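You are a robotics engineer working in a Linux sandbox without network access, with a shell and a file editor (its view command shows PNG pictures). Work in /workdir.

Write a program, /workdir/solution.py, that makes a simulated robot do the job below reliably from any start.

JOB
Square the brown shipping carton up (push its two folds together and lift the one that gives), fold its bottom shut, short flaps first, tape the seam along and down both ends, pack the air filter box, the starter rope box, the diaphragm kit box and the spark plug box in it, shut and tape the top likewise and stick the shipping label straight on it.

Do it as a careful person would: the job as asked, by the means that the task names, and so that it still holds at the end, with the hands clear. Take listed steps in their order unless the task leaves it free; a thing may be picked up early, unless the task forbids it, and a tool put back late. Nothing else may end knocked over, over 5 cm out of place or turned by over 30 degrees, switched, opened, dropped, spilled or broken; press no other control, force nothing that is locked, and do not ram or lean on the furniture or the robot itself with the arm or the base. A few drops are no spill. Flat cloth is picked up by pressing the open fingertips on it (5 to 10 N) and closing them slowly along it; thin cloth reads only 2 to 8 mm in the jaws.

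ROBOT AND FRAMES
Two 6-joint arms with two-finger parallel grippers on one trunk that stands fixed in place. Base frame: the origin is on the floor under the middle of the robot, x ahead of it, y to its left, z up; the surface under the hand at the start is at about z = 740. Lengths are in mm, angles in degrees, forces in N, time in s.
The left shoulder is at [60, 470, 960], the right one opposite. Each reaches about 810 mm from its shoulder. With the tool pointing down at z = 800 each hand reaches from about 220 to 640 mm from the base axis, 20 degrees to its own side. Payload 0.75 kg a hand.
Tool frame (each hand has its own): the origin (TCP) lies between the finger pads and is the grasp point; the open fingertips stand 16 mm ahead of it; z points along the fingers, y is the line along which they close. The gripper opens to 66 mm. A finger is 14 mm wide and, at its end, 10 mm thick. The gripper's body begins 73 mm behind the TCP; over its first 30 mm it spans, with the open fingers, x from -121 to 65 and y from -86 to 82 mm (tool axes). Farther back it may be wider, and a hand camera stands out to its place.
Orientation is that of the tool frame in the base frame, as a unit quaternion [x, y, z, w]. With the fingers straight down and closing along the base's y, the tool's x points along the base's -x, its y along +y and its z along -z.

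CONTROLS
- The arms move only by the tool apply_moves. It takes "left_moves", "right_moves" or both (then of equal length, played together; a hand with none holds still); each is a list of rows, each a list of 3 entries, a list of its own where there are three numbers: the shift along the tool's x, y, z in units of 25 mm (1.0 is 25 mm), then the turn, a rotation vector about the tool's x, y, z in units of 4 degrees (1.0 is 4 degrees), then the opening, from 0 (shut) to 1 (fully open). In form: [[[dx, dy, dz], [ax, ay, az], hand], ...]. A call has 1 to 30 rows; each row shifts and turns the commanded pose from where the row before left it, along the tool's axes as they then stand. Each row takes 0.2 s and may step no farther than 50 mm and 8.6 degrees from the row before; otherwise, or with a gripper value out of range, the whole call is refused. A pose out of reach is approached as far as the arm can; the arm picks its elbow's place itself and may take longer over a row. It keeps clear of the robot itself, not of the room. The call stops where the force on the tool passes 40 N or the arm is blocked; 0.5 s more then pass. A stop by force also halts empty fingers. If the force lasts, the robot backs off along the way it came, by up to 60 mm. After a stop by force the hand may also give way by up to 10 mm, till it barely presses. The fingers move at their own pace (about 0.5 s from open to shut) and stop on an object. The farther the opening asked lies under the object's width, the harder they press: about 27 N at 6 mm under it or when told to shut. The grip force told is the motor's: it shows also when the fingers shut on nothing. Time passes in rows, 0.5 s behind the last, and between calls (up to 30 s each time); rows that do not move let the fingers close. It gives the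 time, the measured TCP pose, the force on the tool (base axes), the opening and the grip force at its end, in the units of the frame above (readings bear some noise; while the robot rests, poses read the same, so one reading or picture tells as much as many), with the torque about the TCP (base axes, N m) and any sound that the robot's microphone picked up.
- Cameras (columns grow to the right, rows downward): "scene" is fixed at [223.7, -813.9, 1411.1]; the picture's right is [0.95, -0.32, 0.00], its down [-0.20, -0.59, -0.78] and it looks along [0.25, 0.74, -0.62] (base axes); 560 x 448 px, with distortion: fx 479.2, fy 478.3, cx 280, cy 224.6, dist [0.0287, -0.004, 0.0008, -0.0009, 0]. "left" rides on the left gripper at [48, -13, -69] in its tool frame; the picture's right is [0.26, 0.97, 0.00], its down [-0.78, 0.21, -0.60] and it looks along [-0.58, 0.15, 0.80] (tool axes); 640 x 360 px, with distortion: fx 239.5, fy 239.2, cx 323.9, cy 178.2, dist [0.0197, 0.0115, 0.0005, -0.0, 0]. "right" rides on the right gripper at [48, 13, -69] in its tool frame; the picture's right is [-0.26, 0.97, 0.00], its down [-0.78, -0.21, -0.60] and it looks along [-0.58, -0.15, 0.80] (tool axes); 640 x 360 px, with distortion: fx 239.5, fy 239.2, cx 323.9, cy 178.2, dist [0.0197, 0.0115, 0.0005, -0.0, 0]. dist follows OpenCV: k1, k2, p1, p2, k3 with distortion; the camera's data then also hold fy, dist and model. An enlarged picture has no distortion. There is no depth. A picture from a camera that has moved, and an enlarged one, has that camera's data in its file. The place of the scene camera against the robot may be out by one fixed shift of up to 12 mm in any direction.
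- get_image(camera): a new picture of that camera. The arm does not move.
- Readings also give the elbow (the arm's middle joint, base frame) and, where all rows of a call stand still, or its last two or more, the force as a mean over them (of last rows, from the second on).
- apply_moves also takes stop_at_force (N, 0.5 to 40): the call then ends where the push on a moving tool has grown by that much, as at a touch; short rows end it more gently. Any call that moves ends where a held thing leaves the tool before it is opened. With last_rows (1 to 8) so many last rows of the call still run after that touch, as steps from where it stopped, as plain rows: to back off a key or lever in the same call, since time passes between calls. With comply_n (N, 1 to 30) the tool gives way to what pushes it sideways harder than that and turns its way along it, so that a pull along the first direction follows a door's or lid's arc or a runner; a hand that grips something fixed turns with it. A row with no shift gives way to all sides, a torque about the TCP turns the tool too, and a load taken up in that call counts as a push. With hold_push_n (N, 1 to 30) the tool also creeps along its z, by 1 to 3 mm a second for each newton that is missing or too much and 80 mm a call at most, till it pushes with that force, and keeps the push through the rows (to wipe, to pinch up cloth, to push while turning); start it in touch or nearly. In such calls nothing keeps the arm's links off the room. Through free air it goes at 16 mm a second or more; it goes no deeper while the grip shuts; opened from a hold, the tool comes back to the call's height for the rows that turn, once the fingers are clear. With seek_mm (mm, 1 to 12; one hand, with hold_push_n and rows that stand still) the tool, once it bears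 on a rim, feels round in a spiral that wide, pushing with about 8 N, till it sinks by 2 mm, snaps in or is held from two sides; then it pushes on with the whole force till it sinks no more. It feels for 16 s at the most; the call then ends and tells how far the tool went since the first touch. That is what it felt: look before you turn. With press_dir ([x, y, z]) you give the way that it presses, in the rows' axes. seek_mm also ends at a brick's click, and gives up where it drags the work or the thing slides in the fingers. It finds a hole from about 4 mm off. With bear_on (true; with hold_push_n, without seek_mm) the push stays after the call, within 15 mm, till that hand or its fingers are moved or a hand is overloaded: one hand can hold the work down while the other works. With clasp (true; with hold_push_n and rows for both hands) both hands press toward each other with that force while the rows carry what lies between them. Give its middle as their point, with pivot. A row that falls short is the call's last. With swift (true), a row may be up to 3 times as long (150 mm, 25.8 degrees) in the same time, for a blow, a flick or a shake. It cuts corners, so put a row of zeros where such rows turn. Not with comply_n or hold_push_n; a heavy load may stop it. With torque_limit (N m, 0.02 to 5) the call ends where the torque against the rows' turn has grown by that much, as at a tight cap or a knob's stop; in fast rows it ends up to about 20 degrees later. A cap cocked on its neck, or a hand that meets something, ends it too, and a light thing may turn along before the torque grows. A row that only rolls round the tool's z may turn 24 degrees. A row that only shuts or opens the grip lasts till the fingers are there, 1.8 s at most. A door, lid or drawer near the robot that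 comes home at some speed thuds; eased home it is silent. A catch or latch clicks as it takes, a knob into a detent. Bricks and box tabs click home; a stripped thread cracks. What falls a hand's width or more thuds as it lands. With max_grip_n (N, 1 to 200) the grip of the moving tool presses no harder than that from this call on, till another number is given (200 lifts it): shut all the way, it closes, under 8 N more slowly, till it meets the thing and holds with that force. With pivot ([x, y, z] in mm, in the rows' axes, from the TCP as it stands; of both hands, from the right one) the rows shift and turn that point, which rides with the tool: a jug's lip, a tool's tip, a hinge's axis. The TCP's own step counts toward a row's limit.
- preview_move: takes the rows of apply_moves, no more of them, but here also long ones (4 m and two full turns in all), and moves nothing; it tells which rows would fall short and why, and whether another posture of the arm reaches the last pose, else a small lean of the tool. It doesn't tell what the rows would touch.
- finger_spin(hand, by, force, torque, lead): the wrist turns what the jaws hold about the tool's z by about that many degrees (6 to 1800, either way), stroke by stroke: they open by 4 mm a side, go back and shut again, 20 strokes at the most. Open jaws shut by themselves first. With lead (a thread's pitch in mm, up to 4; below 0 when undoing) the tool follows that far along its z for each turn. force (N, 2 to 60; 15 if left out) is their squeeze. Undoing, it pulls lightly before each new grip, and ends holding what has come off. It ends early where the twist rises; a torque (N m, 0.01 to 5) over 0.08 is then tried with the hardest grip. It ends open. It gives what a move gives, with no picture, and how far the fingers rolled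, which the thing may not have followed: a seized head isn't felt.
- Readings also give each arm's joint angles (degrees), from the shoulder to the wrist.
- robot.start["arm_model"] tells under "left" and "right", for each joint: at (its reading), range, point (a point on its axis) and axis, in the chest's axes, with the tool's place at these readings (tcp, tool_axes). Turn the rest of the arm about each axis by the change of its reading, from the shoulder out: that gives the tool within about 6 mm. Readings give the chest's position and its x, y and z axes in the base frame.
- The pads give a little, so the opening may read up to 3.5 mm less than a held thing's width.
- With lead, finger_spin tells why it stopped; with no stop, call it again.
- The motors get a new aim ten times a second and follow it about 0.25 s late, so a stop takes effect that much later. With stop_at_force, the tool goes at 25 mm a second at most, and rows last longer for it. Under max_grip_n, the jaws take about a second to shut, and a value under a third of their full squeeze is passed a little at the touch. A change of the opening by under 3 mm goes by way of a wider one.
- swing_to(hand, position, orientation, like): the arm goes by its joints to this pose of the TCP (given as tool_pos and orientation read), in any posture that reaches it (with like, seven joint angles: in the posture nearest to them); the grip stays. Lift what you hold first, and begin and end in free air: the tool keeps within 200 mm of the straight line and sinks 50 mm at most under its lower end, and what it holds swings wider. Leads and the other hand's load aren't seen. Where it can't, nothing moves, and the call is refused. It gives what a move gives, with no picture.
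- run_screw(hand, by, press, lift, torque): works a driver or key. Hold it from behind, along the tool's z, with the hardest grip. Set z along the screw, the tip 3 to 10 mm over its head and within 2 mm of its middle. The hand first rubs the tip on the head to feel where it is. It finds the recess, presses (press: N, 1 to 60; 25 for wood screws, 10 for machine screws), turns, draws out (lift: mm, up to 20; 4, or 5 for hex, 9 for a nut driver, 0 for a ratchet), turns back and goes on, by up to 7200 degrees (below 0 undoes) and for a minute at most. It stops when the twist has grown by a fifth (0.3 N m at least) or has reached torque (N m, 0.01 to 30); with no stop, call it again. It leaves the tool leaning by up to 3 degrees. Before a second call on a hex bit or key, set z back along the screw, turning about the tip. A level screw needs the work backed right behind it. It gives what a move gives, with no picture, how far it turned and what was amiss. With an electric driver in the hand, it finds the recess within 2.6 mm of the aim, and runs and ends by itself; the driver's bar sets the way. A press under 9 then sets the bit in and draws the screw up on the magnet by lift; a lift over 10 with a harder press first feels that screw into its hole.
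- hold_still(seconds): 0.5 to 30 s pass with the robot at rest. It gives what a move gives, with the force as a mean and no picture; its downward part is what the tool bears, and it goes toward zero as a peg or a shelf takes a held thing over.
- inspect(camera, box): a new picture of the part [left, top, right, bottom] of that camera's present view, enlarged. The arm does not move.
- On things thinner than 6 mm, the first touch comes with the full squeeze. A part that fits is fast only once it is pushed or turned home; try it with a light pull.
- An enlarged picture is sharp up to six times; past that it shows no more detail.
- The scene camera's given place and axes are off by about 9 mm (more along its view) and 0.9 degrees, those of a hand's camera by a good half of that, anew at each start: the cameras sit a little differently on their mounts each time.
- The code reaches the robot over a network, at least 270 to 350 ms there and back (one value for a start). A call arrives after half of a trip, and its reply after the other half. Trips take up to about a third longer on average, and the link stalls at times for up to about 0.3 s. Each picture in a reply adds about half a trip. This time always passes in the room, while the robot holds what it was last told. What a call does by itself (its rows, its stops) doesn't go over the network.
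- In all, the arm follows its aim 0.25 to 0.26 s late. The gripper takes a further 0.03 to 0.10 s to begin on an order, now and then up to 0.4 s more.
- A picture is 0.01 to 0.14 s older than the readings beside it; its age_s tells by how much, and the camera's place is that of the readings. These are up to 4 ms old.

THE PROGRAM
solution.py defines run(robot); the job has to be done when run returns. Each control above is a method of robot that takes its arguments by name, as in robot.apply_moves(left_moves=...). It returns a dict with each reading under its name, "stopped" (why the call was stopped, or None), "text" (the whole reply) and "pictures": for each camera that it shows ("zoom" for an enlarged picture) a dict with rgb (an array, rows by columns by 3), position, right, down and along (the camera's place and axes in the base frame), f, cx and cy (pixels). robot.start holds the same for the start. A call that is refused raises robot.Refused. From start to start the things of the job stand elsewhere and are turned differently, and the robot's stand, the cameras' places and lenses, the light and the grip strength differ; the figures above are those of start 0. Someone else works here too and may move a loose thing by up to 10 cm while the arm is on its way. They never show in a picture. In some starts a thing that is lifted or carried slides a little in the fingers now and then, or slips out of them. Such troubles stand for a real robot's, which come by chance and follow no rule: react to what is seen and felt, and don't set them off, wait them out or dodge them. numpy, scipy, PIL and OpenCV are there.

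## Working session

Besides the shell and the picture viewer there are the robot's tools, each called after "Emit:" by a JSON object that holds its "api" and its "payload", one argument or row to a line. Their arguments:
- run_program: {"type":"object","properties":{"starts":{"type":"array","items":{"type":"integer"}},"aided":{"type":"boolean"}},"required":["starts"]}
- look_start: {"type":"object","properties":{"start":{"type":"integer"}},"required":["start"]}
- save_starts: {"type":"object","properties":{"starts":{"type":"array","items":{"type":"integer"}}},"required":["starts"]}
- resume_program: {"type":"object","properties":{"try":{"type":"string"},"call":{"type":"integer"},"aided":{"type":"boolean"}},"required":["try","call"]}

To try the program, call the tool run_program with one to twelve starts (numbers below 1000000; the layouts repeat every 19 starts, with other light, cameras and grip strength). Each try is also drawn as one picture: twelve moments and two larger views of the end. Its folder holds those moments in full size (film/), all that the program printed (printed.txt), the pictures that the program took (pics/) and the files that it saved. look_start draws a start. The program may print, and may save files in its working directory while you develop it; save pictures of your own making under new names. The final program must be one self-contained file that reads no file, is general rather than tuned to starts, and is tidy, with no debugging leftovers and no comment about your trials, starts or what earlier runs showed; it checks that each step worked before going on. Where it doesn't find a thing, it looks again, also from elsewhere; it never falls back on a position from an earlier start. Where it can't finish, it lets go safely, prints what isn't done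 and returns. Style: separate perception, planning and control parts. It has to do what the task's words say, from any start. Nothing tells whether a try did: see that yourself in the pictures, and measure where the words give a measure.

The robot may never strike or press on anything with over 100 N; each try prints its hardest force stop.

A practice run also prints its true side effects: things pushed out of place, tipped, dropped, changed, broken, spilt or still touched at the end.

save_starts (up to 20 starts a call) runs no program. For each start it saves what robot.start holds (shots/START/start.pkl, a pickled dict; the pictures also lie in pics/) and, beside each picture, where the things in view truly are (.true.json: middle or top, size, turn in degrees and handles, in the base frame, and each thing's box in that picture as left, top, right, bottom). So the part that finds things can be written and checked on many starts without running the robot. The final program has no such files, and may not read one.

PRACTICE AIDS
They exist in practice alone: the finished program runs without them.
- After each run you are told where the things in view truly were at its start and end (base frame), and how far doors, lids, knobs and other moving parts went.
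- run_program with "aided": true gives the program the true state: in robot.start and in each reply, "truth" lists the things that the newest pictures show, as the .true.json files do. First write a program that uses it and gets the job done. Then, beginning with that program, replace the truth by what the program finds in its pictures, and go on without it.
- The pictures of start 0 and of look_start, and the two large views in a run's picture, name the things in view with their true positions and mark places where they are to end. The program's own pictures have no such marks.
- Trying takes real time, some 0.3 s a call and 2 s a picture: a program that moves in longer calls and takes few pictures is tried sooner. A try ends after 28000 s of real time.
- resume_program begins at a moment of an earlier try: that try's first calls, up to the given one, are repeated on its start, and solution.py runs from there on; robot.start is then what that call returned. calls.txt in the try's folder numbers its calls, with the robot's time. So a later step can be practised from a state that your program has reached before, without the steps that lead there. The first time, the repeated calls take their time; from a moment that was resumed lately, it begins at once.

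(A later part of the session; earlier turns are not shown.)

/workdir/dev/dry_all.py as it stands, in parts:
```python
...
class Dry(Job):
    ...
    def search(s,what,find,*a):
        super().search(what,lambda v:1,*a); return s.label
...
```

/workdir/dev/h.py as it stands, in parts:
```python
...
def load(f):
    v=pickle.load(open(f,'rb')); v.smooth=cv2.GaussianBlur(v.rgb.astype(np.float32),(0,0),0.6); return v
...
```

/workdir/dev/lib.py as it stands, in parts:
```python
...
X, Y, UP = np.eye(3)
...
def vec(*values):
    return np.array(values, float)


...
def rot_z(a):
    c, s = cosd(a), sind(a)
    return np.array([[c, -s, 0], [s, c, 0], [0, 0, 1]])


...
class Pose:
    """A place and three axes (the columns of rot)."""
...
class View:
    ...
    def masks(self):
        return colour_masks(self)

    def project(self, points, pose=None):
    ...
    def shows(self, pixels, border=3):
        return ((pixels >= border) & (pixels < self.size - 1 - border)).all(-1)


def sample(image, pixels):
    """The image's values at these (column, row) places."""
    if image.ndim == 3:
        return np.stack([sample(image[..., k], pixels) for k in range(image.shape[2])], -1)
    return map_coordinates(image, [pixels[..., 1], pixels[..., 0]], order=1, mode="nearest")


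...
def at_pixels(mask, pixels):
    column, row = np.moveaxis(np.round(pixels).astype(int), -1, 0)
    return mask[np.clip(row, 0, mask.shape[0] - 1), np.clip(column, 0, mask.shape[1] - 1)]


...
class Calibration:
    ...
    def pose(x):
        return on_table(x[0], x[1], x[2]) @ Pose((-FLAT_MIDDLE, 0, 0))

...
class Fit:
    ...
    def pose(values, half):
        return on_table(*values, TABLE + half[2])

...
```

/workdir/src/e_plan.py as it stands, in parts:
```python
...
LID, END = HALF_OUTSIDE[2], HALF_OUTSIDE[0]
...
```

View /workdir/v/a.png

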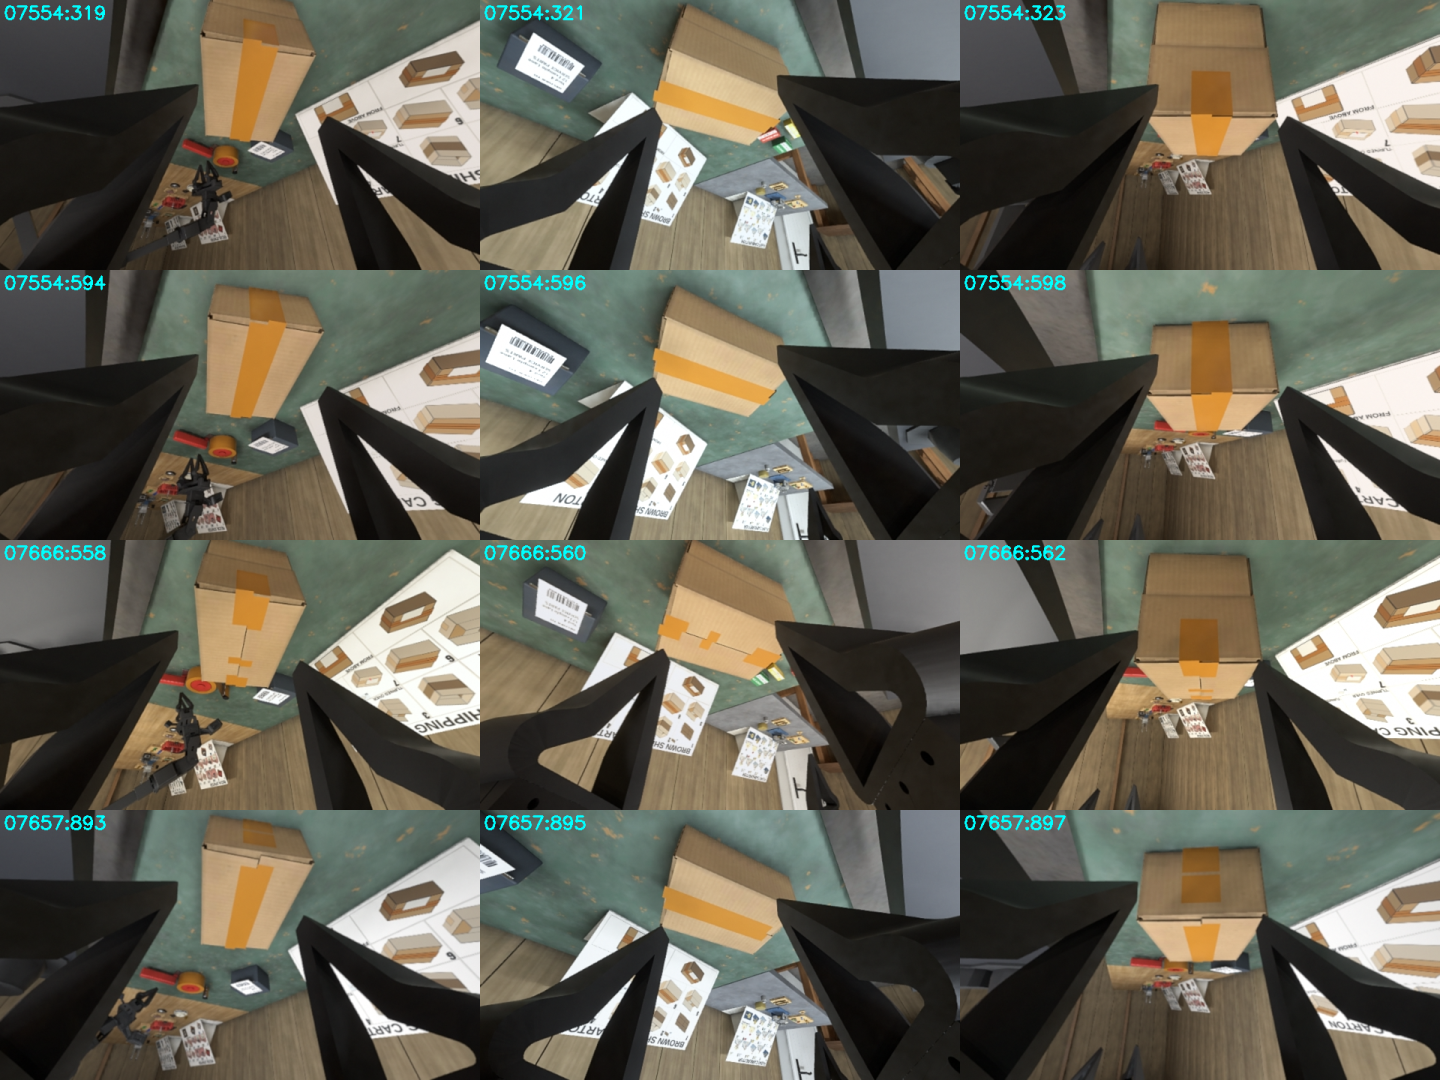

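```bash
cd /workdir; sed -n 150,197p src/e_plan.py; cat > dev/t_tape.py <<'E'
from h import *
def prof(view,points,normal,across):
    out=[]
    for side in (1,-1):
        pair=view.project(np.stack([points+8*side*across,points+48*side*across])); sight=view.pose.pos-points
        clear=(view.shows(pair)&~at_pixels(view.masks['robot'],pair)).all(0)&(sight@normal>0.3*np.linalg.norm(sight,axis=1))
        logs=np.log(sample(view.smooth,pair)+4); d=(logs[0,:,0]-logs[0,:,2])-(logs[1,:,0]-logs[1,:,2])
        out.append(''.join(('%d'%np.clip(x*10,0,9)) if c else '.' for x,c in zip(d,clear)))
    return out
for a in sys.argv[1:]:
    r,ns=a.split(':'); d=glob.glob(f'../runs/{r[:3]}_start{r[3:]}')[0]
    vs=[load(f'{d}/views/{int(n):04d}.view') for n in ns.split(',')]
    T=vs[0].truth
    import re
    line=[l for l in open(d+'/notes.txt') if l.startswith(f'[{int(ns.split(",")[1])} ') and 'see_carton' in l][0]
    m=re.search(r'K\[\s*(\S+)\s+(\S+)\s+(\S+)\] y(\S+).*err \[(.*)\]',line); x,y,z,yaw=map(float,m.groups()[:4]); e=np.array(m.group(5).split(),float)
    at=Pose(vec(x,y,z)+e,rot_z(yaw))
    for v,n in zip(vs,ns.split(',')):
        for name,(p,nn) in {'seam':(np.linspace((-110,0,LID),(110,0,LID),45),UP),'left':(np.linspace((-END,0,LID-2),(-END,0,LID-56),19),-X),'right':(np.linspace((END,0,LID-2),(END,0,LID-56),19),X)}.items():
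            o=prof(v,at@p,at.rot@nn,at.rot@Y)
            if set(''.join(o))!={'.'}: print(r,n,v.hand,name,*o)
E
cd dev; python3 t_tape.py 07554:319,321,323,327 07554:594,596,598,602 07574:337,339,341,345 07574:669,671,673,677 07666:558,560,562,566 07657:893,895,897,901 07657:418,420,422,426 07566:315,317,319,323 07657:325,327,329,333
```

```text
def looking_at(hand, target, distance, azimuth, dip, roll=0.0, high=0.0):
    """The tool pose whose camera sees the target from that far, looking that way and so far down.

    With no roll the fingers point below the line of sight; at 180 they point above it.
    The target shows so many degrees over the picture's middle, where the fingertips end.
    """
    along = rot_z(azimuth) @ rot_y(dip) @ X
    axes = axes_from(along, x=rot_z(azimuth) @ Y) @ rot_z(roll) @ rot_x(-high)
    return Pose(target - distance * along, axes) @ camera_mount(hand).inv()


# Distance, azimuth against the line from the shoulder, dip and roll of the calibration pictures.
CALIBRATION_VIEWS = ((340, -60, 55, -120), (340, 0, 45, -60), (340, 60, 45, -90), (340, 10, 70, 0),
                     (340, 60, 45, 60), (400, 60, 45, 150), (340, 0, 45, 90))


def calibration_postures(arm, middle):
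    """Postures of varied joint angles from which the hand's camera sees the flat carton."""
    s, toward = SIDE[arm.hand], middle - shoulder(arm.hand)
    found = []
    for distance, azimuth, dip, roll in CALIBRATION_VIEWS:
        for share, nearer in itertools.product((1, 0.75, 0.5, 0.25), range(0, 200, 20)):
            target = middle - nearer * unit(toward * (1, 1, 0))
            pose = looking_at(arm.hand, target, distance, bearing(toward) - s * share * azimuth, dip, -s * roll)
            q = inverse(arm.hand, pose, room=6)
            if q is not None and q[4] > 12 and abs(q[3]) < 110:
                found.append(q)
                break
    return found


# Dip, turn and share of the wished distance for one look after another.
VIEWPOINTS = ((62, 0, 1.0), (52, 35, 1.15), (52, -35, 1.15), (75, 0, 1.35))


def viewpoints(arm, target, distance, azimuth, dip, space, high=12.0):
    """Free postures from which the camera sees the target, the nearest to the wished one first."""
    found = []
    for turn, tilt, roll in itertools.product((0, -15, 15, -30, 30), (0, 12, -12), range(-90, 91, 30)):
        q = arm.solve(looking_at(arm.hand, target, distance, azimuth + turn, min(dip + tilt, 89), roll, high), UPRIGHT_WRIST, room=5)
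        if q is not None and abs(q[3]) < 125:
            found.append((abs(turn) + abs(tilt) + 0.15 * abs(roll) + 0.05 * np.abs(q - arm.aim).sum() + max(0, 20 - q[4]), q))
    return (q for _, q in sorted(found, key=lambda pair: pair[0]) if space.clearance(arm, q, FULL_OPENING) > 30)


# ======================================================================================
# Planning: raising the flat carton. Poses are in its axes.
# ======================================================================================
07554 319 left seam 888888888888888888888888888888989889999999999 888888888888888898899999999999999999999999997
07554 319 left left 1134433333333333334 7766433333334444444
07554 321 right seam 987777677677777777676677777777777777777778888 877766666666666777777777777777777777777788876
07554 323 left seam 799988888888888.............................. 999988999988888..............................
07554 323 left left 9877776777766666666 6988877777777777777
07554 327 right seam ............................00000000000000000 ............................00000000000000000
07554 327 right right 0764433333334344444 3955443333333333333
07554 594 left seam 888888888888888888889999999999999999999999999 578888888888888898898888898999999999989999999
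07554 594 left left 8777666666666665555 2555555555555555555
07554 596 right seam 87777776777777777777777777777777777777777778. 987766676667677777777777777777777777777777778
07554 598 left seam 998888888888................................. 579888888887.................................
07554 598 left left 8866666666676666777 7877777777777777777
07554 602 right seam ..........................1111111111111111110 ..........................0000000000000000000
07554 602 right right 6644333333334444444 0852222222333334433
07574 337 left seam 787888888888888888888889888888889999999999998 777777888888888899899999999999999999999999999
07574 337 left left 0022222211111111112 7654311111111111111
07574 339 right seam 997777777777777777777777777777778888888888888 977777777777777777777777777778877888888888885
07574 341 left seam 1999889988888888............................. 9999989888888888.............................
07574 341 left left 8887777766655444445 7877776666554544445
07574 345 right seam ..................................33333333333 ..................................11110000000
07574 345 right right 0855555444566666666 8866667665666666777
07574 669 left seam 877777888888889989889999999999999999999999999 468777788888888898888888999999999999999999999
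07574 669 left left 7667555555555555555 2444455555555555555
07574 671 right seam 877777777777777777777777777778777778888888887 987777777776777777777777777777777778778788788
07574 673 left seam 9999888888888888888888....................... 4699988998888888877777.......................
07574 673 left left 9755555555555445555 7666666666666666667
07574 677 right seam ............................33333332222222320 ............................22222222111111111
07574 677 right right 7666566666666667666 0976556666666666666
07666 558 left seam 578888888885000000000000001688300000004889998 878888888820000000000000028972000000168999840
07666 558 left left 2566666666665555565 7687666566665555566
07666 560 right seam 977666666665000000000000000466500000003777888 ....66666630000000000000006773000000057788875
07666 562 left seam 49988888886200............................... 98889888852000...............................
07666 562 left left 6877776677667777777 7978877777777777777
07666 566 right seam .....................000000000000000000000111 .....................000000000000000000000000
07666 566 right right 0787666556667666666 3988777877766776667
07657 893 left seam 000777778888888888888888889988888888888889985 000067787788888888888888888888888888888899998
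07657 893 left left 0000000245555555555 0000001355555555555
07657 895 right seam 000477777777777777777777777777777777777777887 .....7777676777777777777777777777777777777778
07657 897 left seam 004888888888888888888........................ 000278888888888888888........................
07657 897 left left 0000000377767777777 0000000477777777777
07657 901 right seam ........................333333333333333333440 ........................211111111111100000001
07657 901 right right 0000000000000014444 0000000000000002322
07657 418 left seam 677777788888888888888888888888888888888888998 667777788888888888888888888888888888888889995
07657 418 left left 0145555555555531000 6656665555556542100
07657 420 right seam 987777777777777777777777777777777777777777888 ....77667767776777777777777777777777777777887
07657 422 left seam 888888888888888888........................... 999888998888888888...........................
07657 422 left left 7888777777777610000 7988877777777720000
07657 426 right seam ................................0000000000000 ................................0000000000000
07657 426 right right 0854333333333233345 7843322233322222222
07566 315 left seam 578888888888888888888888998888888899999999998 888888888889888888899998999999999999999998720
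07566 315 left left 0000000000000000000 7541000000000000000
07566 317 right seam 977666666666666666666666666666666777778888.88 .66666666666666666666666677777777777778788874
07566 319 left seam 498888888888888.............................. 999998888888888..............................
07566 319 left left 0000000000000000000 4000000000000000000
07566 323 right seam ...........................110000011111111111 ...........................000000000000000000
07566 323 right right 0987777666677777666 6978788888777776667
07657 325 left seam 000000000000000333433333332100000000000000000 000000000000000344333444432200000000000000000
07657 325 left left 0000000000000000000 0000000000000000000
07657 327 right seam 3200000000000000000000000000000000000........ ....00000000000000000000000000000000000000000
07657 329 left seam 000000000000000024........................... 000000000000000034...........................
07657 329 left left 0000000000000000000 0000000000000000000
07657 333 right seam ................................0000000000000 ................................0000000000000
07657 333 right right 0000000000001000000 0000000000000000000
```

```bash
cd /workdir; cat tools/lg.py; python3 tools/lg.py 075_start54 275 292 R; echo; python3 tools/lg.py 075_start54 546 562 R; echo;  python3 tools/lg.py 075_start66 276 290 R; echo; python3 tools/lg.py 076_start66 765 782 R
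```

```text
import re,sys
d,a,b=sys.argv[1],int(sys.argv[2]),int(sys.argv[3]); hands=sys.argv[4] if len(sys.argv)>4 else 'LR'
L=open(f'/workdir/runs/{d}/log.txt').read().splitlines()
for i,l in enumerate(L):
    m=re.match(r'#(\d+) (\w+) .*?rows=(\[.*?\]) t=(\S+) L(\[.*?\]) F(\[.*?\]) w(\S+) R(\[.*?\]) F(\[.*?\]) w(\S+) stop=(.*) q\[(.*?)\]',l)
    if m and a<=int(m.group(1))<=b:
        f=lambda s:' '.join(f'{v:.0f}' for v in eval(s)); q=m.group(12).split(', ')
        h=re.search(r'heard: ([a-z, ]*)',L[i+1]) if i+1<len(L) and L[i+1].startswith('  ') else None
        o=f"{m.group(1)} {'' if m.group(2)=='apply_moves' else m.group(2)}{eval(m.group(3))[:1]}"
        if 'L' in hands: o+=f" L({f(m.group(5))}) F({f(m.group(6))}) w{m.group(7)} q({' '.join(q[:6])})"
        if 'R' in hands: o+=f" R({f(m.group(8))}) F({f(m.group(9))}) w{m.group(10)} q({' '.join(q[6:])})"
        print(o,'' if m.group(11)=='None' else '!'+m.group(11)[11:58],'<'+h.group(1)+'>' if h else '')
276 [2] R(543 -268 1042) F(1 0 -2) w21.8 q(26 16 124 -169 64 22)  
277 [1] R(543 -268 1040) F(1 -1 -2) w21.8 q(26 16 125 -169 64 21)  
278 [1] R(543 -267 1038) F(-0 1 -1) w21.8 q(26 16 125 -169 64 21)  
279 [5] R(534 -252 1038) F(7 -2 -6) w21.9 q(30 16 125 -166 64 20)  <rip>
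280 [9] R(533 -246 1076) F(3 -4 -10) w22.5 q(30 10 123 -165 56 19)  <rip>
281 [18] R(503 -178 1125) F(-4 -4 -4) w22.0 q(39 6 118 -158 49 -7)  
282 [3] R(502 -175 1123) F(-1 -3 7) w22.1 q(40 7 118 -157 51 -8)  <rip>
283 [12] R(464 -95 1130) F(-1 -3 7) w22.0 q(52 10 111 -147 50 -26)  <rip, rip>
284 [10] R(464 -95 1130) F(0 -3 7) w22.0 q(52 10 111 -147 50 -26)  
285 [5] R(464 -94 1130) F(0 -1 4) w22.0 q(52 10 111 -147 50 -26)  
286 [23] R(377 67 1124) F(-2 -7 5) w22.0 q(71 26 87 -126 52 -70)  <rip, rip, rip>
288 [27] R(305 188 1068) F(-2 -8 -3) w22.0 q(81 46 60 -115 49 -109)  <rip, rip>
290 [3] R(303 192 1058) F(-2 -7 -2) w22.0 q(81 47 59 -116 49 -110)  
292 [3] R(294 196 1045) F(-2 4 -2) w22.0 q(82 48 61 -116 48 -111)  <rip>

547 [2] R(537 -275 966) F(-3 -3 -0) w21.6 q(26 28 126 -169 78 23)  
548 [1] R(538 -276 964) F(-4 -1 -3) w21.6 q(26 29 126 -169 77 23)  
549 [5] R(532 -260 964) F(1 -7 -1) w22.0 q(29 29 126 -166 77 22)  <rip>
550 [9] R(529 -254 1004) F(7 -2 -10) w22.9 q(30 21 127 -166 70 22)  <rip>
551 [18] R(501 -186 1052) F(0 1 -9) w22.0 q(40 16 123 -158 64 -4)  
552 [3] R(501 -182 1050) F(-2 -4 9) w22.1 q(41 17 122 -156 65 -4)  <rip>
553 [12] R(467 -102 1057) F(-2 -4 6) w22.0 q(53 19 115 -146 63 -23)  <rip, rip>
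554 [10] R(466 -101 1057) F(-1 -4 6) w22.0 q(53 19 114 -146 63 -23)  
555 [5] R(466 -101 1057) F(-0 -3 6) w22.0 q(53 19 114 -146 63 -23)  
556 [23] R(391 67 1053) F(-1 -5 6) w22.0 q(71 35 87 -127 60 -64)  <rip, rip, rip>
558 [27] R(329 194 1000) F(-2 -10 -2) w22.0 q(80 56 53 -116 54 -106)  <rip, rip>
560 [3] R(324 199 986) F(-2 -9 -1) w22.0 q(80 59 52 -116 54 -107)  
562 [3] R(317 202 976) F(-1 4 -3) w22.0 q(80 59 53 -116 53 -109)  

277 [2] R(524 -268 1029) F(0 0 -1) w21.8 q(28 17 129 -168 70 18)  
278 [1] R(522 -269 1025) F(5 2 -9) w21.8 q(28 17 129 -168 69 17)  
279 [5] R(511 -249 1027) F(-2 -7 -2) w22.6 q(32 16 129 -165 69 17)  <rip>
280 [10] R(508 -241 1066) F(2 -4 -10) w23.4 q(33 10 128 -163 61 14)  <rip>
281 [18] R(484 -184 1112) F(-5 -4 -4) w21.9 q(41 6 123 -157 55 -12)  
282 [3] R(484 -181 1110) F(-2 -4 6) w21.9 q(42 7 122 -155 56 -13)  <rip>
283 [12] R(448 -103 1116) F(-2 -4 5) w21.9 q(54 10 115 -145 56 -30)  <rip, rip>
284 [10] R(448 -102 1116) F(0 -3 6) w21.9 q(54 10 115 -145 56 -31)  
285 [5] R(448 -102 1116) F(-1 -3 4) w21.9 q(54 10 115 -145 56 -31)  
286 [23] R(369 58 1112) F(-1 -6 4) w21.9 q(72 26 90 -127 56 -72)  <rip, rip, rip>
288 [27] R(306 177 1059) F(-2 -10 -3) w21.9 q(81 45 64 -117 52 -110)  <rip, rip>
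290 [3] R(304 180 1050) F(-1 -6 -2) w21.9 q(81 46 64 -118 52 -110)  

766 [2] R(521 -278 954) F(-4 -2 0) w21.5 q(28 33 128 -168 89 20)  
767 [1] R(523 -277 952) F(-4 -2 -1) w21.5 q(28 34 127 -167 89 20)  
768 [5] R(513 -251 950) F(-1 -4 -2) w22.9 q(32 34 127 -164 88 21)  <rip>
769 [11] R(508 -238 993) F(6 -1 -10) w24.8 q(34 26 127 -162 82 19)  <snap, rip>
770 [3] R(508 -237 1008) F(6 -1 -9) w24.9 q(34 23 128 -162 79 18)  
771 [19] R(486 -190 1038) F(0 -0 -8) w21.8 q(41 20 126 -159 76 -5)  
772 [3] R(488 -188 1035) F(-2 -4 7) w21.8 q(42 21 125 -158 77 -6)  <snap, rip>
773 [12] R(453 -109 1041) F(-1 -4 6) w21.8 q(53 24 118 -149 75 -22)  <rip, rip>
774 [13] R(453 -108 1041) F(-2 -4 6) w21.8 q(53 24 117 -149 75 -22)  <rip>
775 [5] R(453 -108 1041) F(-1 -4 6) w21.8 q(53 24 117 -149 75 -22)  
776 [23] R(383 56 1038) F(-1 -5 5) w21.8 q(70 36 92 -136 67 -60)  <rip, rip, rip>
778 [30] R(316 199 964) F(-2 -10 -1) w22.2 q(80 58 58 -126 53 -109)  <rip, rip>
779 [3] R(316 204 954) F(-2 -10 -2) w22.2 q(80 60 56 -125 52 -114)  
781 [3] R(312 209 942) F(-2 -11 -0) w22.4 q(80 62 54 -125 52 -116)  
```

```bash
cd /workdir; for r in 076_start57 076_start66; do grep -n "roller true\|gun_slip\|FAIL\|lift_gun\|put_gun_down\|check_tape" runs/$r/notes.txt | sed 's/true K.*err/ /; s/^[0-9]*://; s/ t[0-9]* c[0-9]*\]/]/' | cut -c1-130; echo; done | head -170
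```

```text
[271] lift_gun    [2. 2. 1.] 2.8 
[272] gun_slip  2.653859429425952
[274] gun_slip  12.032972745458459
[288]   roller true[-66.   8.  64.] t23 s5 bel[-69.   2.  66.] t23 w21.7 
[291]   roller true[-128.   -8.   46.] t64 s7 bel[-130.   -1.   51.] t65 w21.7 
[293]   roller true[-129.   -9.   41.] t66 s7 bel[-130.   -0.   46.] t67 w21.7 
[295]   roller true[-128.  -11.   28.] t68 s9 bel[-124.   -2.   46.] t74 w22.8 
[297]   roller true[-127.  -12.   25.] t69 s11 bel[-119.   -5.   52.] t79 w23.9 
[299]   roller true[-128.  -12.   11.] t66 s11 bel[-117.   -5.   39.] t76 w23.9 
[301]   roller true[-128.   -3.    4.] t62 s10 bel[-117.    0.   30.] t72 w23.9 
[306] gun_slip  17.014759929655742
[311] gun_slip  97.17362880977372
[313] gun_slip  47.90071640273182
[315] gun_slip  3.123821114533229
[320] put_gun_down  no carton 
[327] FAIL in check_tape the tape is missing on the seam
[364] lift_gun    [-2.  1.  1.] 0.1 
[365] gun_slip  4.235728757681395
[367] gun_slip  1.3747748140923788
[380]   roller true[-71.   4.  64.] t22 s2 bel[-73.   1.  68.] t23 w21.7 371:rip 372:rip 375:rip 376:rip, rip 379:rip, rip, rip
[383]   roller true[-126.    3.   52.] t64 s4 bel[-128.    1.   55.] t66 w21.6 381:rip, rip
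[385]   roller true[-128.   -0.   44.] t66 s4 bel[-130.   -1.   49.] t68 w21.6 
[387]   roller true[-127.   -5.   43.] t72 s6 bel[-127.   -2.   52.] t75 w22.5 
[389]   roller true[-129.   -5.   39.] t73 s7 bel[-124.   -4.   57.] t79 w22.9 388:rip
[391]   roller true[-128.   -6.   39.] t75 s8 bel[-122.   -6.   64.] t84 w23.6 
[393]   roller true[-127.   -8.   32.] t75 s9 bel[-122.   -6.   59.] t84 w23.6 
[395]   roller true[-129.    5.   20.] t66 s7 bel[-119.    1.   45.] t75 w23.7 394:rip
[400] gun_slip  6.524523968623391
[402] gun_slip  24.625206511086827
[405] gun_slip  20.501699850166837
[408] gun_slip  1.792194448075847
[413] put_gun_down    [-2.  1.  1.] 0.4 398:snap
[420] check_tape    [-2.  2.  1.] 0.3 
[625] lift_gun    [-2.  1.  0.] -0.1 
[626] gun_slip  2.9210856790830975
[650] lift_gun  [-25.  36.  81. -13.  77. -40.]   [-2.  1.  0.] -0.1 
[651] gun_slip  2.3176027380256734
[656] gun_slip  2.062383320328209
[661] put_gun_down    [-2.  1.  0.] -0.1 
[674] lift_gun    [-2.  1.  0.] -0.1 
[675] gun_slip  1.432229203195449
[677] gun_slip  21.311152404221556
[678] gun_slip  0.08506829525726797
[683] gun_slip  10.23731445262801
[688] put_gun_down    [-2.  1.  0.] -0.1 
[700] lift_gun    [-2.  1.  0.] -0.1 
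[701] gun_slip  3.1474988583373236
[703] gun_slip  21.717748982427587
[705] gun_slip  1.834971629712809
[710] gun_slip  3.2780181491318916
[715] put_gun_down    [-2.  1.  0.] -0.1 
[728] lift_gun    [-2.  1.  0.] -0.1 
[729] gun_slip  2.3930642537001283
[731] gun_slip  6.317962641063512
[745]   roller true[-53.   6.  63.] t29 s0 bel[-69.   1.  59.] t25 w22.8 737:rip 740:snap, rip 741:rip, rip 744:rip, rip, rip
[748]   roller true[-128.    4.   36.] t63 s1 bel[-126.    2.   41.] t66 w21.7 746:rip, rip
[750]   roller true[-128.    4.   26.] t65 s1 bel[-126.    2.   31.] t67 w21.7 
[752]   roller true[-125.   -5.   10.] t68 s3 bel[-121.   -5.   21.] t72 w22.9 
[754]   roller true[-128.   -4.    9.] t68 s4 bel[-119.   -5.   29.] t75 w23.0 753:snap, rip
[756]   roller true[-127.   -3.   11.] t69 s4 bel[-116.   -4.   40.] t79 w24.0 
[758]   roller true[-127.   -7.   10.] t71 s4 bel[-116.   -6.   41.] t81 w24.4 757:rip
[760]   roller true[-127.    5.   -3.] t63 s3 bel[-112.    1.   27.] t74 w24.4 
[766] gun_slip  8.257011802013494
[770] gun_slip  94.82976890873445
[774] gun_slip  63.37257920483284
[778] gun_slip  23.153961552821936
[783] put_gun_down    [-2.  1.  1.] -0.1 763:snap
[790] FAIL in check_tape the tape is missing on the left end
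[829] lift_gun    [-2.  0.  0.] -0.1 
[830] gun_slip  4.790637940433722
[832] gun_slip  0.881372829920418
[846]   roller true[-47.   7.  63.] t31 s1 bel[-66.   3.  57.] t25 w23.4 838:rip 841:snap, rip 842:rip, rip 845:rip, rip, rip
[849]   roller true[-113.    4.   62.] t70 s1 bel[-121.    5.   51.] t66 w22.9 847:rip, rip
[851]   roller true[-128.    4.   25.] t64 s2 bel[-126.    3.   30.] t66 w21.8 
[853]   roller true[-127.   -1.   14.] t65 s3 bel[-122.   -1.   26.] t69 w22.4 
[855]   roller true[-126.   -2.    6.] t66 s3 bel[-119.   -3.   23.] t71 w23.1 
[857]   roller true[-126.   -3.    2.] t66 s4 bel[-115.   -4.   29.] t75 w23.8 856:snap, rip
[859]   roller true[-126.   -2.    7.] t68 s4 bel[-112.   -3.   40.] t79 w24.9 
[861]   roller true[-127.   -6.    3.] t69 s6 bel[-111.   -7.   45.] t83 w26.0 
[863]   roller true[-128.    7.  -15.] t59 s4 bel[-105.    3.   25.] t74 w26.0 
[869] gun_slip  10.172857148259874
[874] gun_slip  79.69564029080034
[879] gun_slip  62.08096554152998
[883] gun_slip  42.97583842521931
[888] put_gun_down    [-124.   20.    1.] 67.3 866:snap
[895] FAIL in check_tape the tape is missing on the left end
[933] lift_gun    [-2.  0.  0.] -0.0 
[934] gun_slip  2.0848961023117343
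[936] gun_slip  4.651084809902759
[950]   roller true[-45.   9.  64.] t31 s0 bel[-64.   5.  57.] t25 w23.4 941:rip 942:snap, rip 945:snap, rip 946:rip, rip 949:rip,
[953]   roller true[-109.    6.   64.] t69 s2 bel[-118.    6.   50.] t64 w22.9 
[955]   roller true[-109.    6.   64.] t72 s2 bel[-119.    7.   50.] t68 w23.1 954:snap, rip
[957]   roller true[-131.    5.   29.] t63 s1 bel[-130.    5.   32.] t64 w21.8 
[959]   roller true[-127.    1.   20.] t66 s2 bel[-125.    1.   27.] t68 w21.9 
[961]   roller true[-127.   -0.   14.] t66 s2 bel[-122.   -1.   25.] t70 w22.5 
[963]   roller true[-126.   -0.   17.] t68 s2 bel[-118.   -1.   34.] t74 w23.4 
[965]   roller true[-126.    1.   21.] t69 s2 bel[-116.    0.   48.] t79 w24.1 
[967]   roller true[-126.   -2.   24.] t73 s3 bel[-115.   -3.   56.] t83 w24.7 966:rip
[969]   roller true[-127.   -6.   23.] t75 s5 bel[-114.   -5.   65.] t89 w25.7 
[971]   roller true[-127.    5.   -7.] t64 s4 bel[-107.    3.   33.] t78 w25.7 
[978] gun_slip  6.316721343970497
[982] gun_slip  46.42311949211525
[987] gun_slip  54.43089804085101
[992] gun_slip  46.756817679589744
[997] put_gun_down    [-127.   24.    1.] 67.4 975:snap
[1004] check_tape    [-3.  2.  0.] -0.0 

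[277] lift_gun    [1. 1. 1.] 1.6 
[278] gun_slip  1.9902474323450627
[280] gun_slip  3.1918788552742874
[293]   roller true[-65.   6.  64.] t24 s3 bel[-69.   2.  65.] t23 w21.7 285:rip 286:rip 288:rip 289:snap, rip
[296]   roller true[-125.    2.   52.] t66 s9 bel[-128.   -0.   51.] t66 w21.7 294:snap
[298]   roller true[-127.    1.   40.] t67 s9 bel[-130.   -1.   40.] t68 w21.7 
[300]   roller true[-127.   -4.   31.] t69 s11 bel[-124.   -3.   40.] t73 w22.8 
[302]   roller true[-127.   -4.   28.] t71 s12 bel[-121.   -4.   45.] t78 w23.5 
[304]   roller true[-127.   -7.   15.] t69 s13 bel[-119.   -7.   34.] t77 w23.7 
[306]   roller true[-128.    3.    9.] t64 s11 bel[-119.   -1.   28.] t72 w23.7 
[311] gun_slip  28.212545227911583
[315] gun_slip  13.272384899552044
[320] put_gun_down    [-1.  0.  1.] 1.5 
[327] FAIL in check_tape the tape is missing on the seam
[364] lift_gun    [1. 0. 1.] 1.0 
[365] gun_slip  1.845003052556861
[367] gun_slip  8.731312545596221
[379]   roller true[-68.  11.  64.] t23 s1 bel[-71.   4.  65.] t23 w22.1 370:rip 371:rip 374:rip 375:rip 378:snap, rip
[382]   roller true[-124.    4.   54.] t66 s2 bel[-128.    2.   54.] t67 w22.1 380:rip, rip
[384]   roller true[-128.    2.   42.] t67 s2 bel[-132.   -0.   43.] t68 w22.1 
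[386]   roller true[-128.    1.   25.] t68 s4 bel[-124.   -2.   41.] t74 w23.1 385:rip
[388]   roller true[-128.    1.   22.] t69 s6 bel[-121.   -3.   47.] t78 w24.1 
[390]   roller true[-129.   -2.   10.] t68 s6 bel[-118.   -4.   41.] t80 w24.7 
[392]   roller true[-133.   11.   -1.] t60 s5 bel[-117.    5.   27.] t72 w24.9 
[397] gun_slip  4.130525260657811
[399] FAIL in put_gun_down stopped in row 27 (right hand): the held thing left the tool; the commanded pose is now the measured on
[542] lift_gun  [   2.    6.  131.  -26.   37. -101.]   [2. 0. 1.] 0.9 
[543] gun_slip  0.5010102623571818
[548] gun_slip  0.3452096159499855
[553] put_gun_down    [2. 1. 1.] 0.9 
[560] check_tape    [-1.  1.  1.] 0.3 
[762] lift_gun    [-0.  1.  0.] 0.1 
[763] gun_slip  3.256052300624695
[765] gun_slip  4.451019455449078
[777]   roller true[-71.   9.  63.] t23 s0 bel[-72.   1.  63.] t23 w21.8 768:rip 769:snap, rip 772:snap, rip 773:rip, rip 774:rip 
[780]   roller true[-131.    8.   44.] t61 s3 bel[-127.    0.   49.] t64 w22.2 778:rip, rip
[782]   roller true[-128.    7.   31.] t62 s2 bel[-129.   -1.   42.] t66 w22.4 
[784]   roller true[-128.    2.   28.] t66 s4 bel[-127.   -3.   43.] t71 w23.0 
[786]   roller true[-127.    1.   17.] t65 s4 bel[-122.   -6.   40.] t73 w23.7 
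[788]   roller true[-127.    1.   14.] t66 s5 bel[-119.   -6.   47.] t78 w24.7 787:rip
[790]   roller true[-128.   -2.    5.] t66 s6 bel[-117.   -8.   40.] t78 w25.3 789:rip
[792]   roller true[-133.   11.   -5.] t57 s5 bel[-117.    2.   29.] t70 w25.3 
[798] gun_slip  32.70867579756852
[803] gun_slip  108.18237462111477
[805] gun_slip  63.216750633049244
[809] gun_slip  6.563108069098015
[814] put_gun_down    [-0.  1.  0.] -0.1 795:snap
[821] check_tape    [-1.  1.  0.] 0.1 
```

```bash
cd /workdir; python3 - <<'E'
import glob,re,collections
D=collections.defaultdict(list)
for f in glob.glob('runs/*/log.txt'):
    k=int(re.search(r'start(\d+)',f).group(1))
    for l in open(f):
        m=re.search(r' w(\S+) stop=.* g(\S+),(\S+)$',l)
        if m and 20<float(m.group(1))<23: D[k].append(float(m.group(3)))
import numpy as np
print({k:round(float(np.median(v)),1) for k,v in sorted(D.items()) if len(v)>5})
E
grep -n "w2[1-6]" runs/076_start66/log.txt | sed -n '60,75p' | sed 's/.*\(w2[0-9.]*\) stop.*\(g[0-9.,]*\)/\1 \2/' | tr '\n' ';'; grep -n "#78[0-9]\|#79[0-2]" runs/076_start66/log.txt | grep apply | sed 's/.*\(w2[0-9.]*\) stop.*\(g[0-9.,]*\)/\1 \2/' | tr '\n' ';'; sed -n 292,349p src/e_plan.py
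```

```text
{19: 33.0, 22: 33.1, 23: 33.1, 41: 33.1, 42: 33.1, 45: 33.0, 48: 29.0, 54: 33.0, 57: 21.0, 66: 21.0, 74: 33.0, 76: 21.0}
w24.7 g17.1,21.3;w24.9 g16.9,20.6;w24.9 g16.6,21.2;w24.6 g16.1,21.0;w23.4 g16.6,21.1;w23.4 g16.0,21.7;w21.6 g16.6,22.0;w21.6 g16.5,21.6;w21.6 g16.2,21.1;w21.6 g16.6,21.1;w21.6 g16.4,21.1;w21.6 g16.9,20.9;w21.6 g16.1,20.6;w21.6 g16.9,21.2;w21.6 g16.4,20.9;708:#694 apply_moves {} rows=[4] t=1569.5 L[450.4, 326.5, 764.7] F[3.8, -1.0, -0.8] w25.2 R[303.5, -83.9, 1025.2] F[2.7, 2.2, 0.2] w65.9 stop=None q[21, 32, 105, -2, 43, 111, 57, 9, 86, 1, 70, -17] g21.1,0.0;w22.4 g17.1,21.1;w23.0 g16.3,20.5;w23.7 g16.1,21.2;w24.7 g16.6,21.0;w25.3 g16.3,20.8;w25.3 g17.0,20.8;# ======================================================================================

CLASP_OPENING = 40.0
EASY_SPOT, TURNING_SPOT, PACKING_SPOT = (400, 20, -85), (410, 30, -90), (395, 75, -90)


def carry_path(carton, goal):
    """Poses that lift the carton just clear of the table, take it over to the goal and set it down."""
    shape = carton.moved(Pose()).points()
    way = [carton.pose] + line(carton.pose, goal, step=20)
    rise = max(TABLE + 14 - (pose @ shape)[:, 2].min() + pose.pos[2] for pose in way)
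    start, end = (Pose((*pose.pos[:2], rise), pose.rot) for pose in (carton.pose, goal))
    return line(carton.pose, start, end, goal.shifted(8 * UP), step=20) + line(goal.shifted(8 * UP), goal, step=4)


def clasp_pose(hand, carton, middle, around, pitch):
    """The tool pose, in the carton's axes, with both fingertips on the end wall about that (y, z).

    The wrist stands out from the carton's long axis toward "around" (0 is along y, 90 along z).
    """
    inward, out = SIDE[hand] * X, vec(0, cosd(around), sind(around))
    point = vec(-middle[0] * cosd(carton.corner), *middle) - inward * (HALF_OUTSIDE[0] + 4 * sind(pitch))
    return tip_at(point, axes_from(inward * cosd(pitch) - out * sind(pitch), x=-out))


def track_room(track):
    """How far a joint track keeps from the ends of the ranges and from a straight wrist."""
    bend = np.array([q[4] for q in track])
    return min(2 * min(map(joint_room, track)), (bend * np.sign(bend[0])).min())


def plan_clasp(arm, carton, path, space):
    """The hold, in the carton's axes, with which the arm best follows the carton's path.

    Gives it with the posture to begin in, or None.
    """
    up = unit((carton.pose.rot[2] + path[-1].rot[2])[1:])
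    middle = np.clip(45 * up, (-34, -12), (34, 12))
    panels, back = Space(list(carton.moved(Pose()).panels().values())), -30 * SIDE[arm.hand] * X
    best, most = None, 3.0
    holds = [*itertools.product(range(-180, 180, 15), (30, 45, 15, 0), (0,)), *itertools.product((0, -15, 15), (45, 52), (16,))]
    for turn, pitch, higher in holds:
        if higher and most > 12:
            break
        hold = clasp_pose(arm.hand, carton, middle + higher * up, bearing(up) + turn, pitch)
        if panels.off(hold @ gripper_points(CLASP_OPENING)[8:]).min() < 6:
            continue
        poses = [carton.pose @ hold.shifted(back)] + [pose @ hold for pose in [carton.pose] + path[::2]] + [path[-1] @ hold.shifted(back)]
        for start in postures(arm.hand, poses[0]):
            track = arm.trace(poses, start)
            room = min(track_room(track), 28 - 0.02 * np.abs(track[0] - arm.aim).sum()) if track else 0
            if room > most:
                room = min(room, *(space.clearance(arm, q, CLASP_OPENING) for q in track))
            if room > most:
                best, most = (hold, track[0]), room
    return best
```

```bash
cd /workdir; grep -n "class Carton" src/a_geometry.py; sed -n '/^class Carton/,$p' src/a_geometry.py; sed -n 264,299p src/c_things.py; cat dev/dry_all.py | head -80
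```

```text
245:class Carton:
class Carton:
    """The carton in axes at its middle: x toward the right wall, y toward the front wall, z toward the top.

    The corner angle is 0 when it is flat and 90 when it is square; a flap's is 0 when open and 90 when shut.
    """

    def __init__(self, pose, corner=90.0, flaps=None):
        self.pose, self.corner = pose, corner
        self.flaps = {**{(wall, end): 0.0 for wall in WALLS for end in (BOTTOM, TOP)}, **(flaps or {})}

    @staticmethod
    def resting(x, y, yaw, roll, flaps=None, corner=90.0):
        """The carton on the table, rolled about its length: upright at 0, on its front at -90, bottom up at 180."""
        pose = Pose((x, y, 0), rot_z(yaw) @ rot_x(roll))
        return Carton(pose.shifted(UP * (TABLE - Carton(pose, corner, flaps).points()[:, 2].min())), corner, flaps)

    @staticmethod
    def lying(front, corner):
        """The carton that lies on its front wall, whose middle is at that place on the table."""
        middle = (HALF_WIDTH * cosd(corner), 0, CARD + HALF_WIDTH * sind(corner))
        return Carton(front @ Pose(middle, rot_x(-90)), corner)

    def wall(self, name):
        """Axes in the middle of a wall's card, with y toward the top and z outward."""
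        across = vec(cosd(self.corner), -sind(self.corner), 0)
        if name in ("left", "right"):
            middle, outward = vec(HALF_LENGTH, 0, 0), np.cross(UP, across)
        else:
            middle, outward = -HALF_WIDTH * across, vec(0, 1, 0)
        sign = 1 if name in ("right", "front") else -1
        return self.pose @ Pose(sign * (middle + outward * CARD / 2), axes_from(sign * outward, y=UP))

    def flap(self, name, end, angle=None):
        """Axes in the middle of a flap's hinge, with y toward its free edge and z outward."""
        hinge = SHORT_HINGE if name in ("left", "right") else LONG_HINGE
        angle = self.flaps[name, end] if angle is None else angle
        return self.wall(name) @ Pose((0, end * hinge, 0), rot_z(90 - 90 * end) @ rot_x(-angle))

    def panels(self):
        """Each wall and flap by name: the axes in its middle, and its half sizes."""
        found = {}
        for name in WALLS:
            half, hinge = (HALF_WIDTH, SHORT_HINGE) if name in ("left", "right") else (HALF_LENGTH, LONG_HINGE)
            found[name] = self.wall(name), vec(half, hinge, CARD / 2)
            for end in (BOTTOM, TOP):
                found[name, end] = self.flap(name, end) @ Pose((0, FLAP / 2, 0)), vec(half - 2, FLAP / 2, CARD / 2)
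        return found

    def points(self):
        """The corners of all its panels."""
        return np.concatenate([pose @ corners(half) for pose, half in self.panels().values()])

    def rim(self):
        """Points along the edges of all its panels."""
        square = np.concatenate([np.linspace(a, b, 7) for a, b in (((-1, -1), (1, -1)), ((-1, 1), (1, 1)), ((-1, -1), (-1, 1)), ((1, -1), (1, 1)))])
        return np.concatenate([pose @ (np.c_[square, np.ones(len(square))] * half) for pose, half in self.panels().values()])

    def parts(self):
        return self.points().reshape(-1, 8, 3)

    def moved(self, pose):
        return Carton(pose, self.corner, self.flaps)

    @property
    def front(self):
        """Where the middle of the front wall is on the table, when the carton lies on it."""
        return on_table(*self.wall("front").pos[:2], self.pose.yaw)

    @property
    def roll(self):
        return 90.0 * round(bearing((self.pose.rot[2, 2], self.pose.rot[2, 1])) / 90)

    @property
    def upper_end(self):
        return TOP if self.pose.rot[2, 2] > 0 else BOTTOM

    @property
    def standing(self):
        """Level axes in the middle of the carton that stands on one of its ends."""
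        return Pose(self.pose.pos, rot_z(self.pose.yaw))

    def upper_flaps(self):
        """The flaps of the upper end, by where they are as seen from the robot."""
        end = self.upper_end
        far, near = ("front", "back") if end == TOP else ("back", "front")
        return {"left": ("left", end), "right": ("right", end), "far": (far, end), "near": (near, end)}

    def set_upper(self, **angles):
        self.flaps.update({self.upper_flaps()[place]: angle for place, angle in angles.items()})

    def upper_angle(self, place):
        return self.flaps[self.upper_flaps()[place]]

    def sprung_back(self):
        """The ways in which the carton may stand once its upper flaps, folded or not, have sprung back."""
        cartons = [self.moved(self.pose) for _ in range(4)]
        for carton, (short, near, far) in zip(cartons, ((8, -8, -8), (60, -8, -8), (88, 52, -8), (88, 52, 52))):
            carton.set_upper(left=short, right=short, near=near, far=far)
        return cartons


# The tape gun, in axes at its middle as it lies: x from the handle to the roller, y toward the roll.
GUN_LEVEL, GUN_WEIGHT = TABLE + 29, 4.5
GUN_MASS_CENTRE, ROLL, ROLL_RADIUS, ROLLER, ROLLER_RADIUS = vec(30, 0, 0), vec(35.5, 8.5, 0), 55.0, vec(141.5, -51, 0), 12.0
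HANDLE, HANDLE_HALF, HUB_RADIUS = vec(-88.5, -17, 0), vec(65, 11, 15), 37.0
GUN_BLOCKS = ([(Pose(HANDLE), HANDLE_HALF), (Pose((110, -38, 0)), vec(44, 25, 29))] +
              [(Pose(ROLL, rot_z(turn)), vec(52, 22, 29)) for turn in range(0, 180, 45)])
# The ways in which it can come to rest: roll up, roll down, and on its edge in three ways.
GUN_RESTS = [Pose(29 * UP), Pose(29 * UP, rot_x(180)),
             *(Pose(height * UP, rot_x(90) @ rot_z(turn)) for height, turn in ((87.5, -130), (46, 7), (50, 159)))]

# Half sizes of the boxes, and of the label, whose y points along it into its feeder.
BOXES = {"air filter box": vec(42, 28, 17), "starter rope box": vec(33, 27, 15),
         "diaphragm kit box": vec(36, 24, 11), "spark plug box": vec(44, 13, 13)}
BOX_COLOURS = dict(zip(BOXES, ("blue", "green", "red", "yellow")))
LABEL_LEVEL, LABEL_HALF = TABLE + 75, vec(38, 57, 0)
FEEDER, FEEDER_HALF = vec(0, 26, -37.5), vec(60, 59, 37.5)
def fit_carton(sights, carton, place):
    """The fit of the carton's place, corner and open flaps, with the carton that it gives."""
    shear = 2 if min(carton.flaps[wall, BOTTOM] for wall in WALLS) >= 80 else 15
    loose = [flap for flap, angle in carton.flaps.items() if angle < 80 and carton.flap(*flap).rot[2, 1] > 0.3]

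    def model(values):
        return Carton.resting(*values[:3], carton.roll, {**carton.flaps, **dict(zip(loose, values[4:]))}, values[3])

    fit = Fit(sights, lambda values: model(values).parts(), (*place, carton.corner, *(carton.flaps[flap] for flap in loose)),
              (30, 30, 12, shear, *(1 + min(abs(carton.flaps[flap]), 8) for flap in loose)), (18, 8, 4), 2)
    fit.carton = model(fit.values)
    return fit


def likely_places(sights, carton):
    """The places round the carton's supposed one where its shape covers the most card and the least else."""
    worths = [np.where(mask, 1.0, np.where(view.masks["robot"], 0.0, -2.0))[2::4, 2::4] for view, mask in sights]
    thought = vec(*carton.pose.pos[:2], carton.pose.yaw)
    shape = on_table(*thought).inv() @ carton.parts()

    def overlap(place):
        return sum(worth[silhouette(view, on_table(*place) @ shape, 4)].sum() for (view, _), worth in zip(sights, worths))

    steps = itertools.product(range(-120, 121, 24), range(-120, 121, 24), range(-36, 37, 12))
    return sorted((thought + step for step in steps), key=overlap)[-4:]


def find_carton(views, guesses):
    """The carton, fitted from the ways in which it may stand; None if it is not seen."""
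    sights = [(view, grown(grown(view.masks["carton"], 1), -1)) for view in views]
    fit = best_fit([fit_carton(sights, carton, (*carton.pose.pos[:2], carton.pose.yaw)) for carton in guesses], seen=0.35, met=0.6)
    fit = fit or best_fit([fit_carton(sights, carton, place) for carton in guesses
                           for place in likely_places(sights, carton)], seen=0.35, met=0.5)
    return fit and fit.carton


"""kinematic dry run of the whole job on true layouts: python3 dry_all.py LAST k..."""
import sys,traceback
from h import *
from lay import things
import lib
src=open('dry.py').read(); exec(src[src.index('class Mock'):src.index('run,name=')])
STIFFNESS[:]=1e6
lib.find_label=lambda *a,**k:None; lib.gone_from=lambda *a:False; lib.box_in_carton=lambda *a:True
Rig.look=lambda s,h:True
class Dry(Job):
    def calibrate_arms(s):
        T=s.T; c=T.get('carton',dict(centre=[430,10],yaw=-90)); s.rest(*HANDS); flat=on_table(*c['centre'][:2],c['yaw'])
        s.search('f',lambda v:1,[vec(400,-70,TABLE)],('right',),420)
        for h in ('right','left'):
            for q in calibration_postures(s.rig.arms[h],flat@(FLAT_MIDDLE,0,5)): s.go(h,q)
            s.rest(h)
        s.flat=flat
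    def survey(s):
        T=s.T; o=[s.look_at('left',t,370,62) for t in [vec(330,450,TABLE),vec(480,320,TABLE),vec(600,80,TABLE)]]; s.rest('left')
        o+=[s.look_at('right',t,370,55) for t in [vec(620,-200,TABLE),s.flat.pos+(70,-400,0)]]; s.rest('right')
        if not all(o): s.o.append(str(o))
        t=T['shipping label']; s.label=on_table(*t['centre'][:2],t['yaw'],LABEL_LEVEL)
        t=T.get('red tape gun',dict(centre=[s.flat.pos[0]+44,s.flat.pos[1]-401],yaw=10)); s.gun=on_table(*t['centre'][:2],t['yaw'],GUN_LEVEL)
        s.boxes={n:(on_table(*T[n]['centre'][:2],T[n]['yaw'],TABLE+BOXES[n][2]),BOXES[n]) for n in BOXES}
        s.table=TableMap([]); P=s.table.PLACES; s.bare=(P[...,0]>min(290,s.flat.pos[0]-120))&(P[...,0]<s.flat.pos[0]+250)&(P[...,1]<s.label.pos[1]+740)
        fx=max(s.flat.pos[0]+265,max(b[0].pos[0] for b in s.boxes.values())+40); s.board=[(Pose((fx+b+100,s.label.pos[1]+335,TABLE)),vec(100,250,H)) for b,H in((0,60),(25,130),(60,280))]
    def see_box(s,n,view=None):
        if not view: s.search(n,lambda v:1,[s.boxes[n][0].pos],('left',),260)
    def see_flat(s): s.search('flat',lambda v:1,[s.flat@(FLAT_MIDDLE,0,0)],('right','left'),380)
    def gun_slip(s): return 0
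    def choose_style(s): s.style=(STRONG_STYLE,WEAK_STYLE)[int(os.environ.get("G",0))]
    def see_carton(s,hands=HANDS):
        o=[s.look_at(h,s.carton.pose.pos,370,50,0) for h in hands]
        if not all(o): s.o.append(f'noview{o}')
        if s.carton.roll!=-90: s.carton.corner=90.
    def see_gun(s): s.search('gun',lambda v:1,[s.gun.pos],('right',),270)
    def search(s,what,find,*a):
        super().search(what,lambda v:1,*a); return s.label
    def holds(s,*a): return True
    def press_folds(s,f,*st,**k): super().press_folds(f,*st,**k); return -.5*st[-1][0]
    def check_tape(s): s.see_carton()
    def check_label(s): s.see_carton(); s.search('l',0,[s.carton.pose.pos+LID*UP],HANDS,280)
    def fetch_box(s,n,rather_shove):
        p=s.boxes[n][0].pos; super().fetch_box(n,rather_shove); P,H=s.boxes[n]; s.boxes[n]=(P.shifted(P.pos-p),H); s.o.append(f'{s.how} {n[:3]}{p[:2].astype(int)}{s.boxes[n][0].pos[:2].astype(int)}')
    def drag_box(s,h,a,b,w): super().drag_box(h,a,b,w); s.how='drag'+h[0]; s.mv=(a,b,w)
    def shove_box(s,h,a,b,w): super().shove_box(h,a,b,w); s.how='shove'; s.mv=(a,b,w)
    def put_box_down(s,*a):
        n=s.box_in_hand[0]; super().put_box_down(*a); s.o.append(n[:3])
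    def slide_flat(s,p): s.o.append(f'slide{(p.pos-s.flat.pos)[:2].astype(int)}'); super().slide_flat(p)
    def carry(s,*a):
        r=super().carry(*a)
        if not r: s.o.append(f'nocarry{a}')
        return r
class Rb: pass
_play=Rig.play
def play(rig,tracks,*a,**k):
    names=[f.name for f in traceback.extract_stack() if hasattr(Job,f.name) and f.name not in('go','search','rest','look_at')]; who=(names or ['-'])[-1]
    if job.table and 'go' not in [f.name for f in traceback.extract_stack()]:
        B={'board':job.board,'gun':job.gun_blocks(),'feeder':[(job.label@Pose(FEEDER),FEEDER_HALF),(job.label,LABEL_HALF)],'box':list(job.boxes.values())}
        for n,b in B.items():
            if not b or (n,who) in(('gun','lift_gun'),('gun','put_gun_down'),('feeder','peel_label'),('box','take_box'),('box','put_box_down'),("box","drag_box"),("box","shove_box"),("box","fetch_box")): continue
            sp=Space(b)
            for h,t in tracks.items():
                arm=rig.arms[h]; c=min((sp.off(p)-r).min() for p,r in(arm_balls(h,q,arm.opening,arm.load) for q in t))
                if c<15: job.near[f'{who}/{n}/{h[0]}']=min(c,job.near.get(f'{who}/{n}/{h[0]}',99))
    return _play(rig,tracks,*a,**k)
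Rig.play=play
for k in map(int,sys.argv[2:]):
    Rb.start=pickle.load(open(f'/workdir/shots/{k}/start.pkl','rb')); m=Mock(Rig(Rb),0,{}); job=Dry(Rig(m)); job.T=things(k); job.o=[]; job.near={}; t=time.time()
    for name,step in job.steps()[:int(sys.argv[1])+1]:
        try: step()
        except Failure as e: job.o.append(f'FAIL {name}: {e} @'+'>'.join(f.name for f in traceback.extract_tb(e.__traceback__)[1:])); break
    print(k,f't{m.t:.0f} c{time.time()-t:.0f}',*job.o,*[f'{a}={b:.0f}' for a,b in job.near.items()],flush=True)
```

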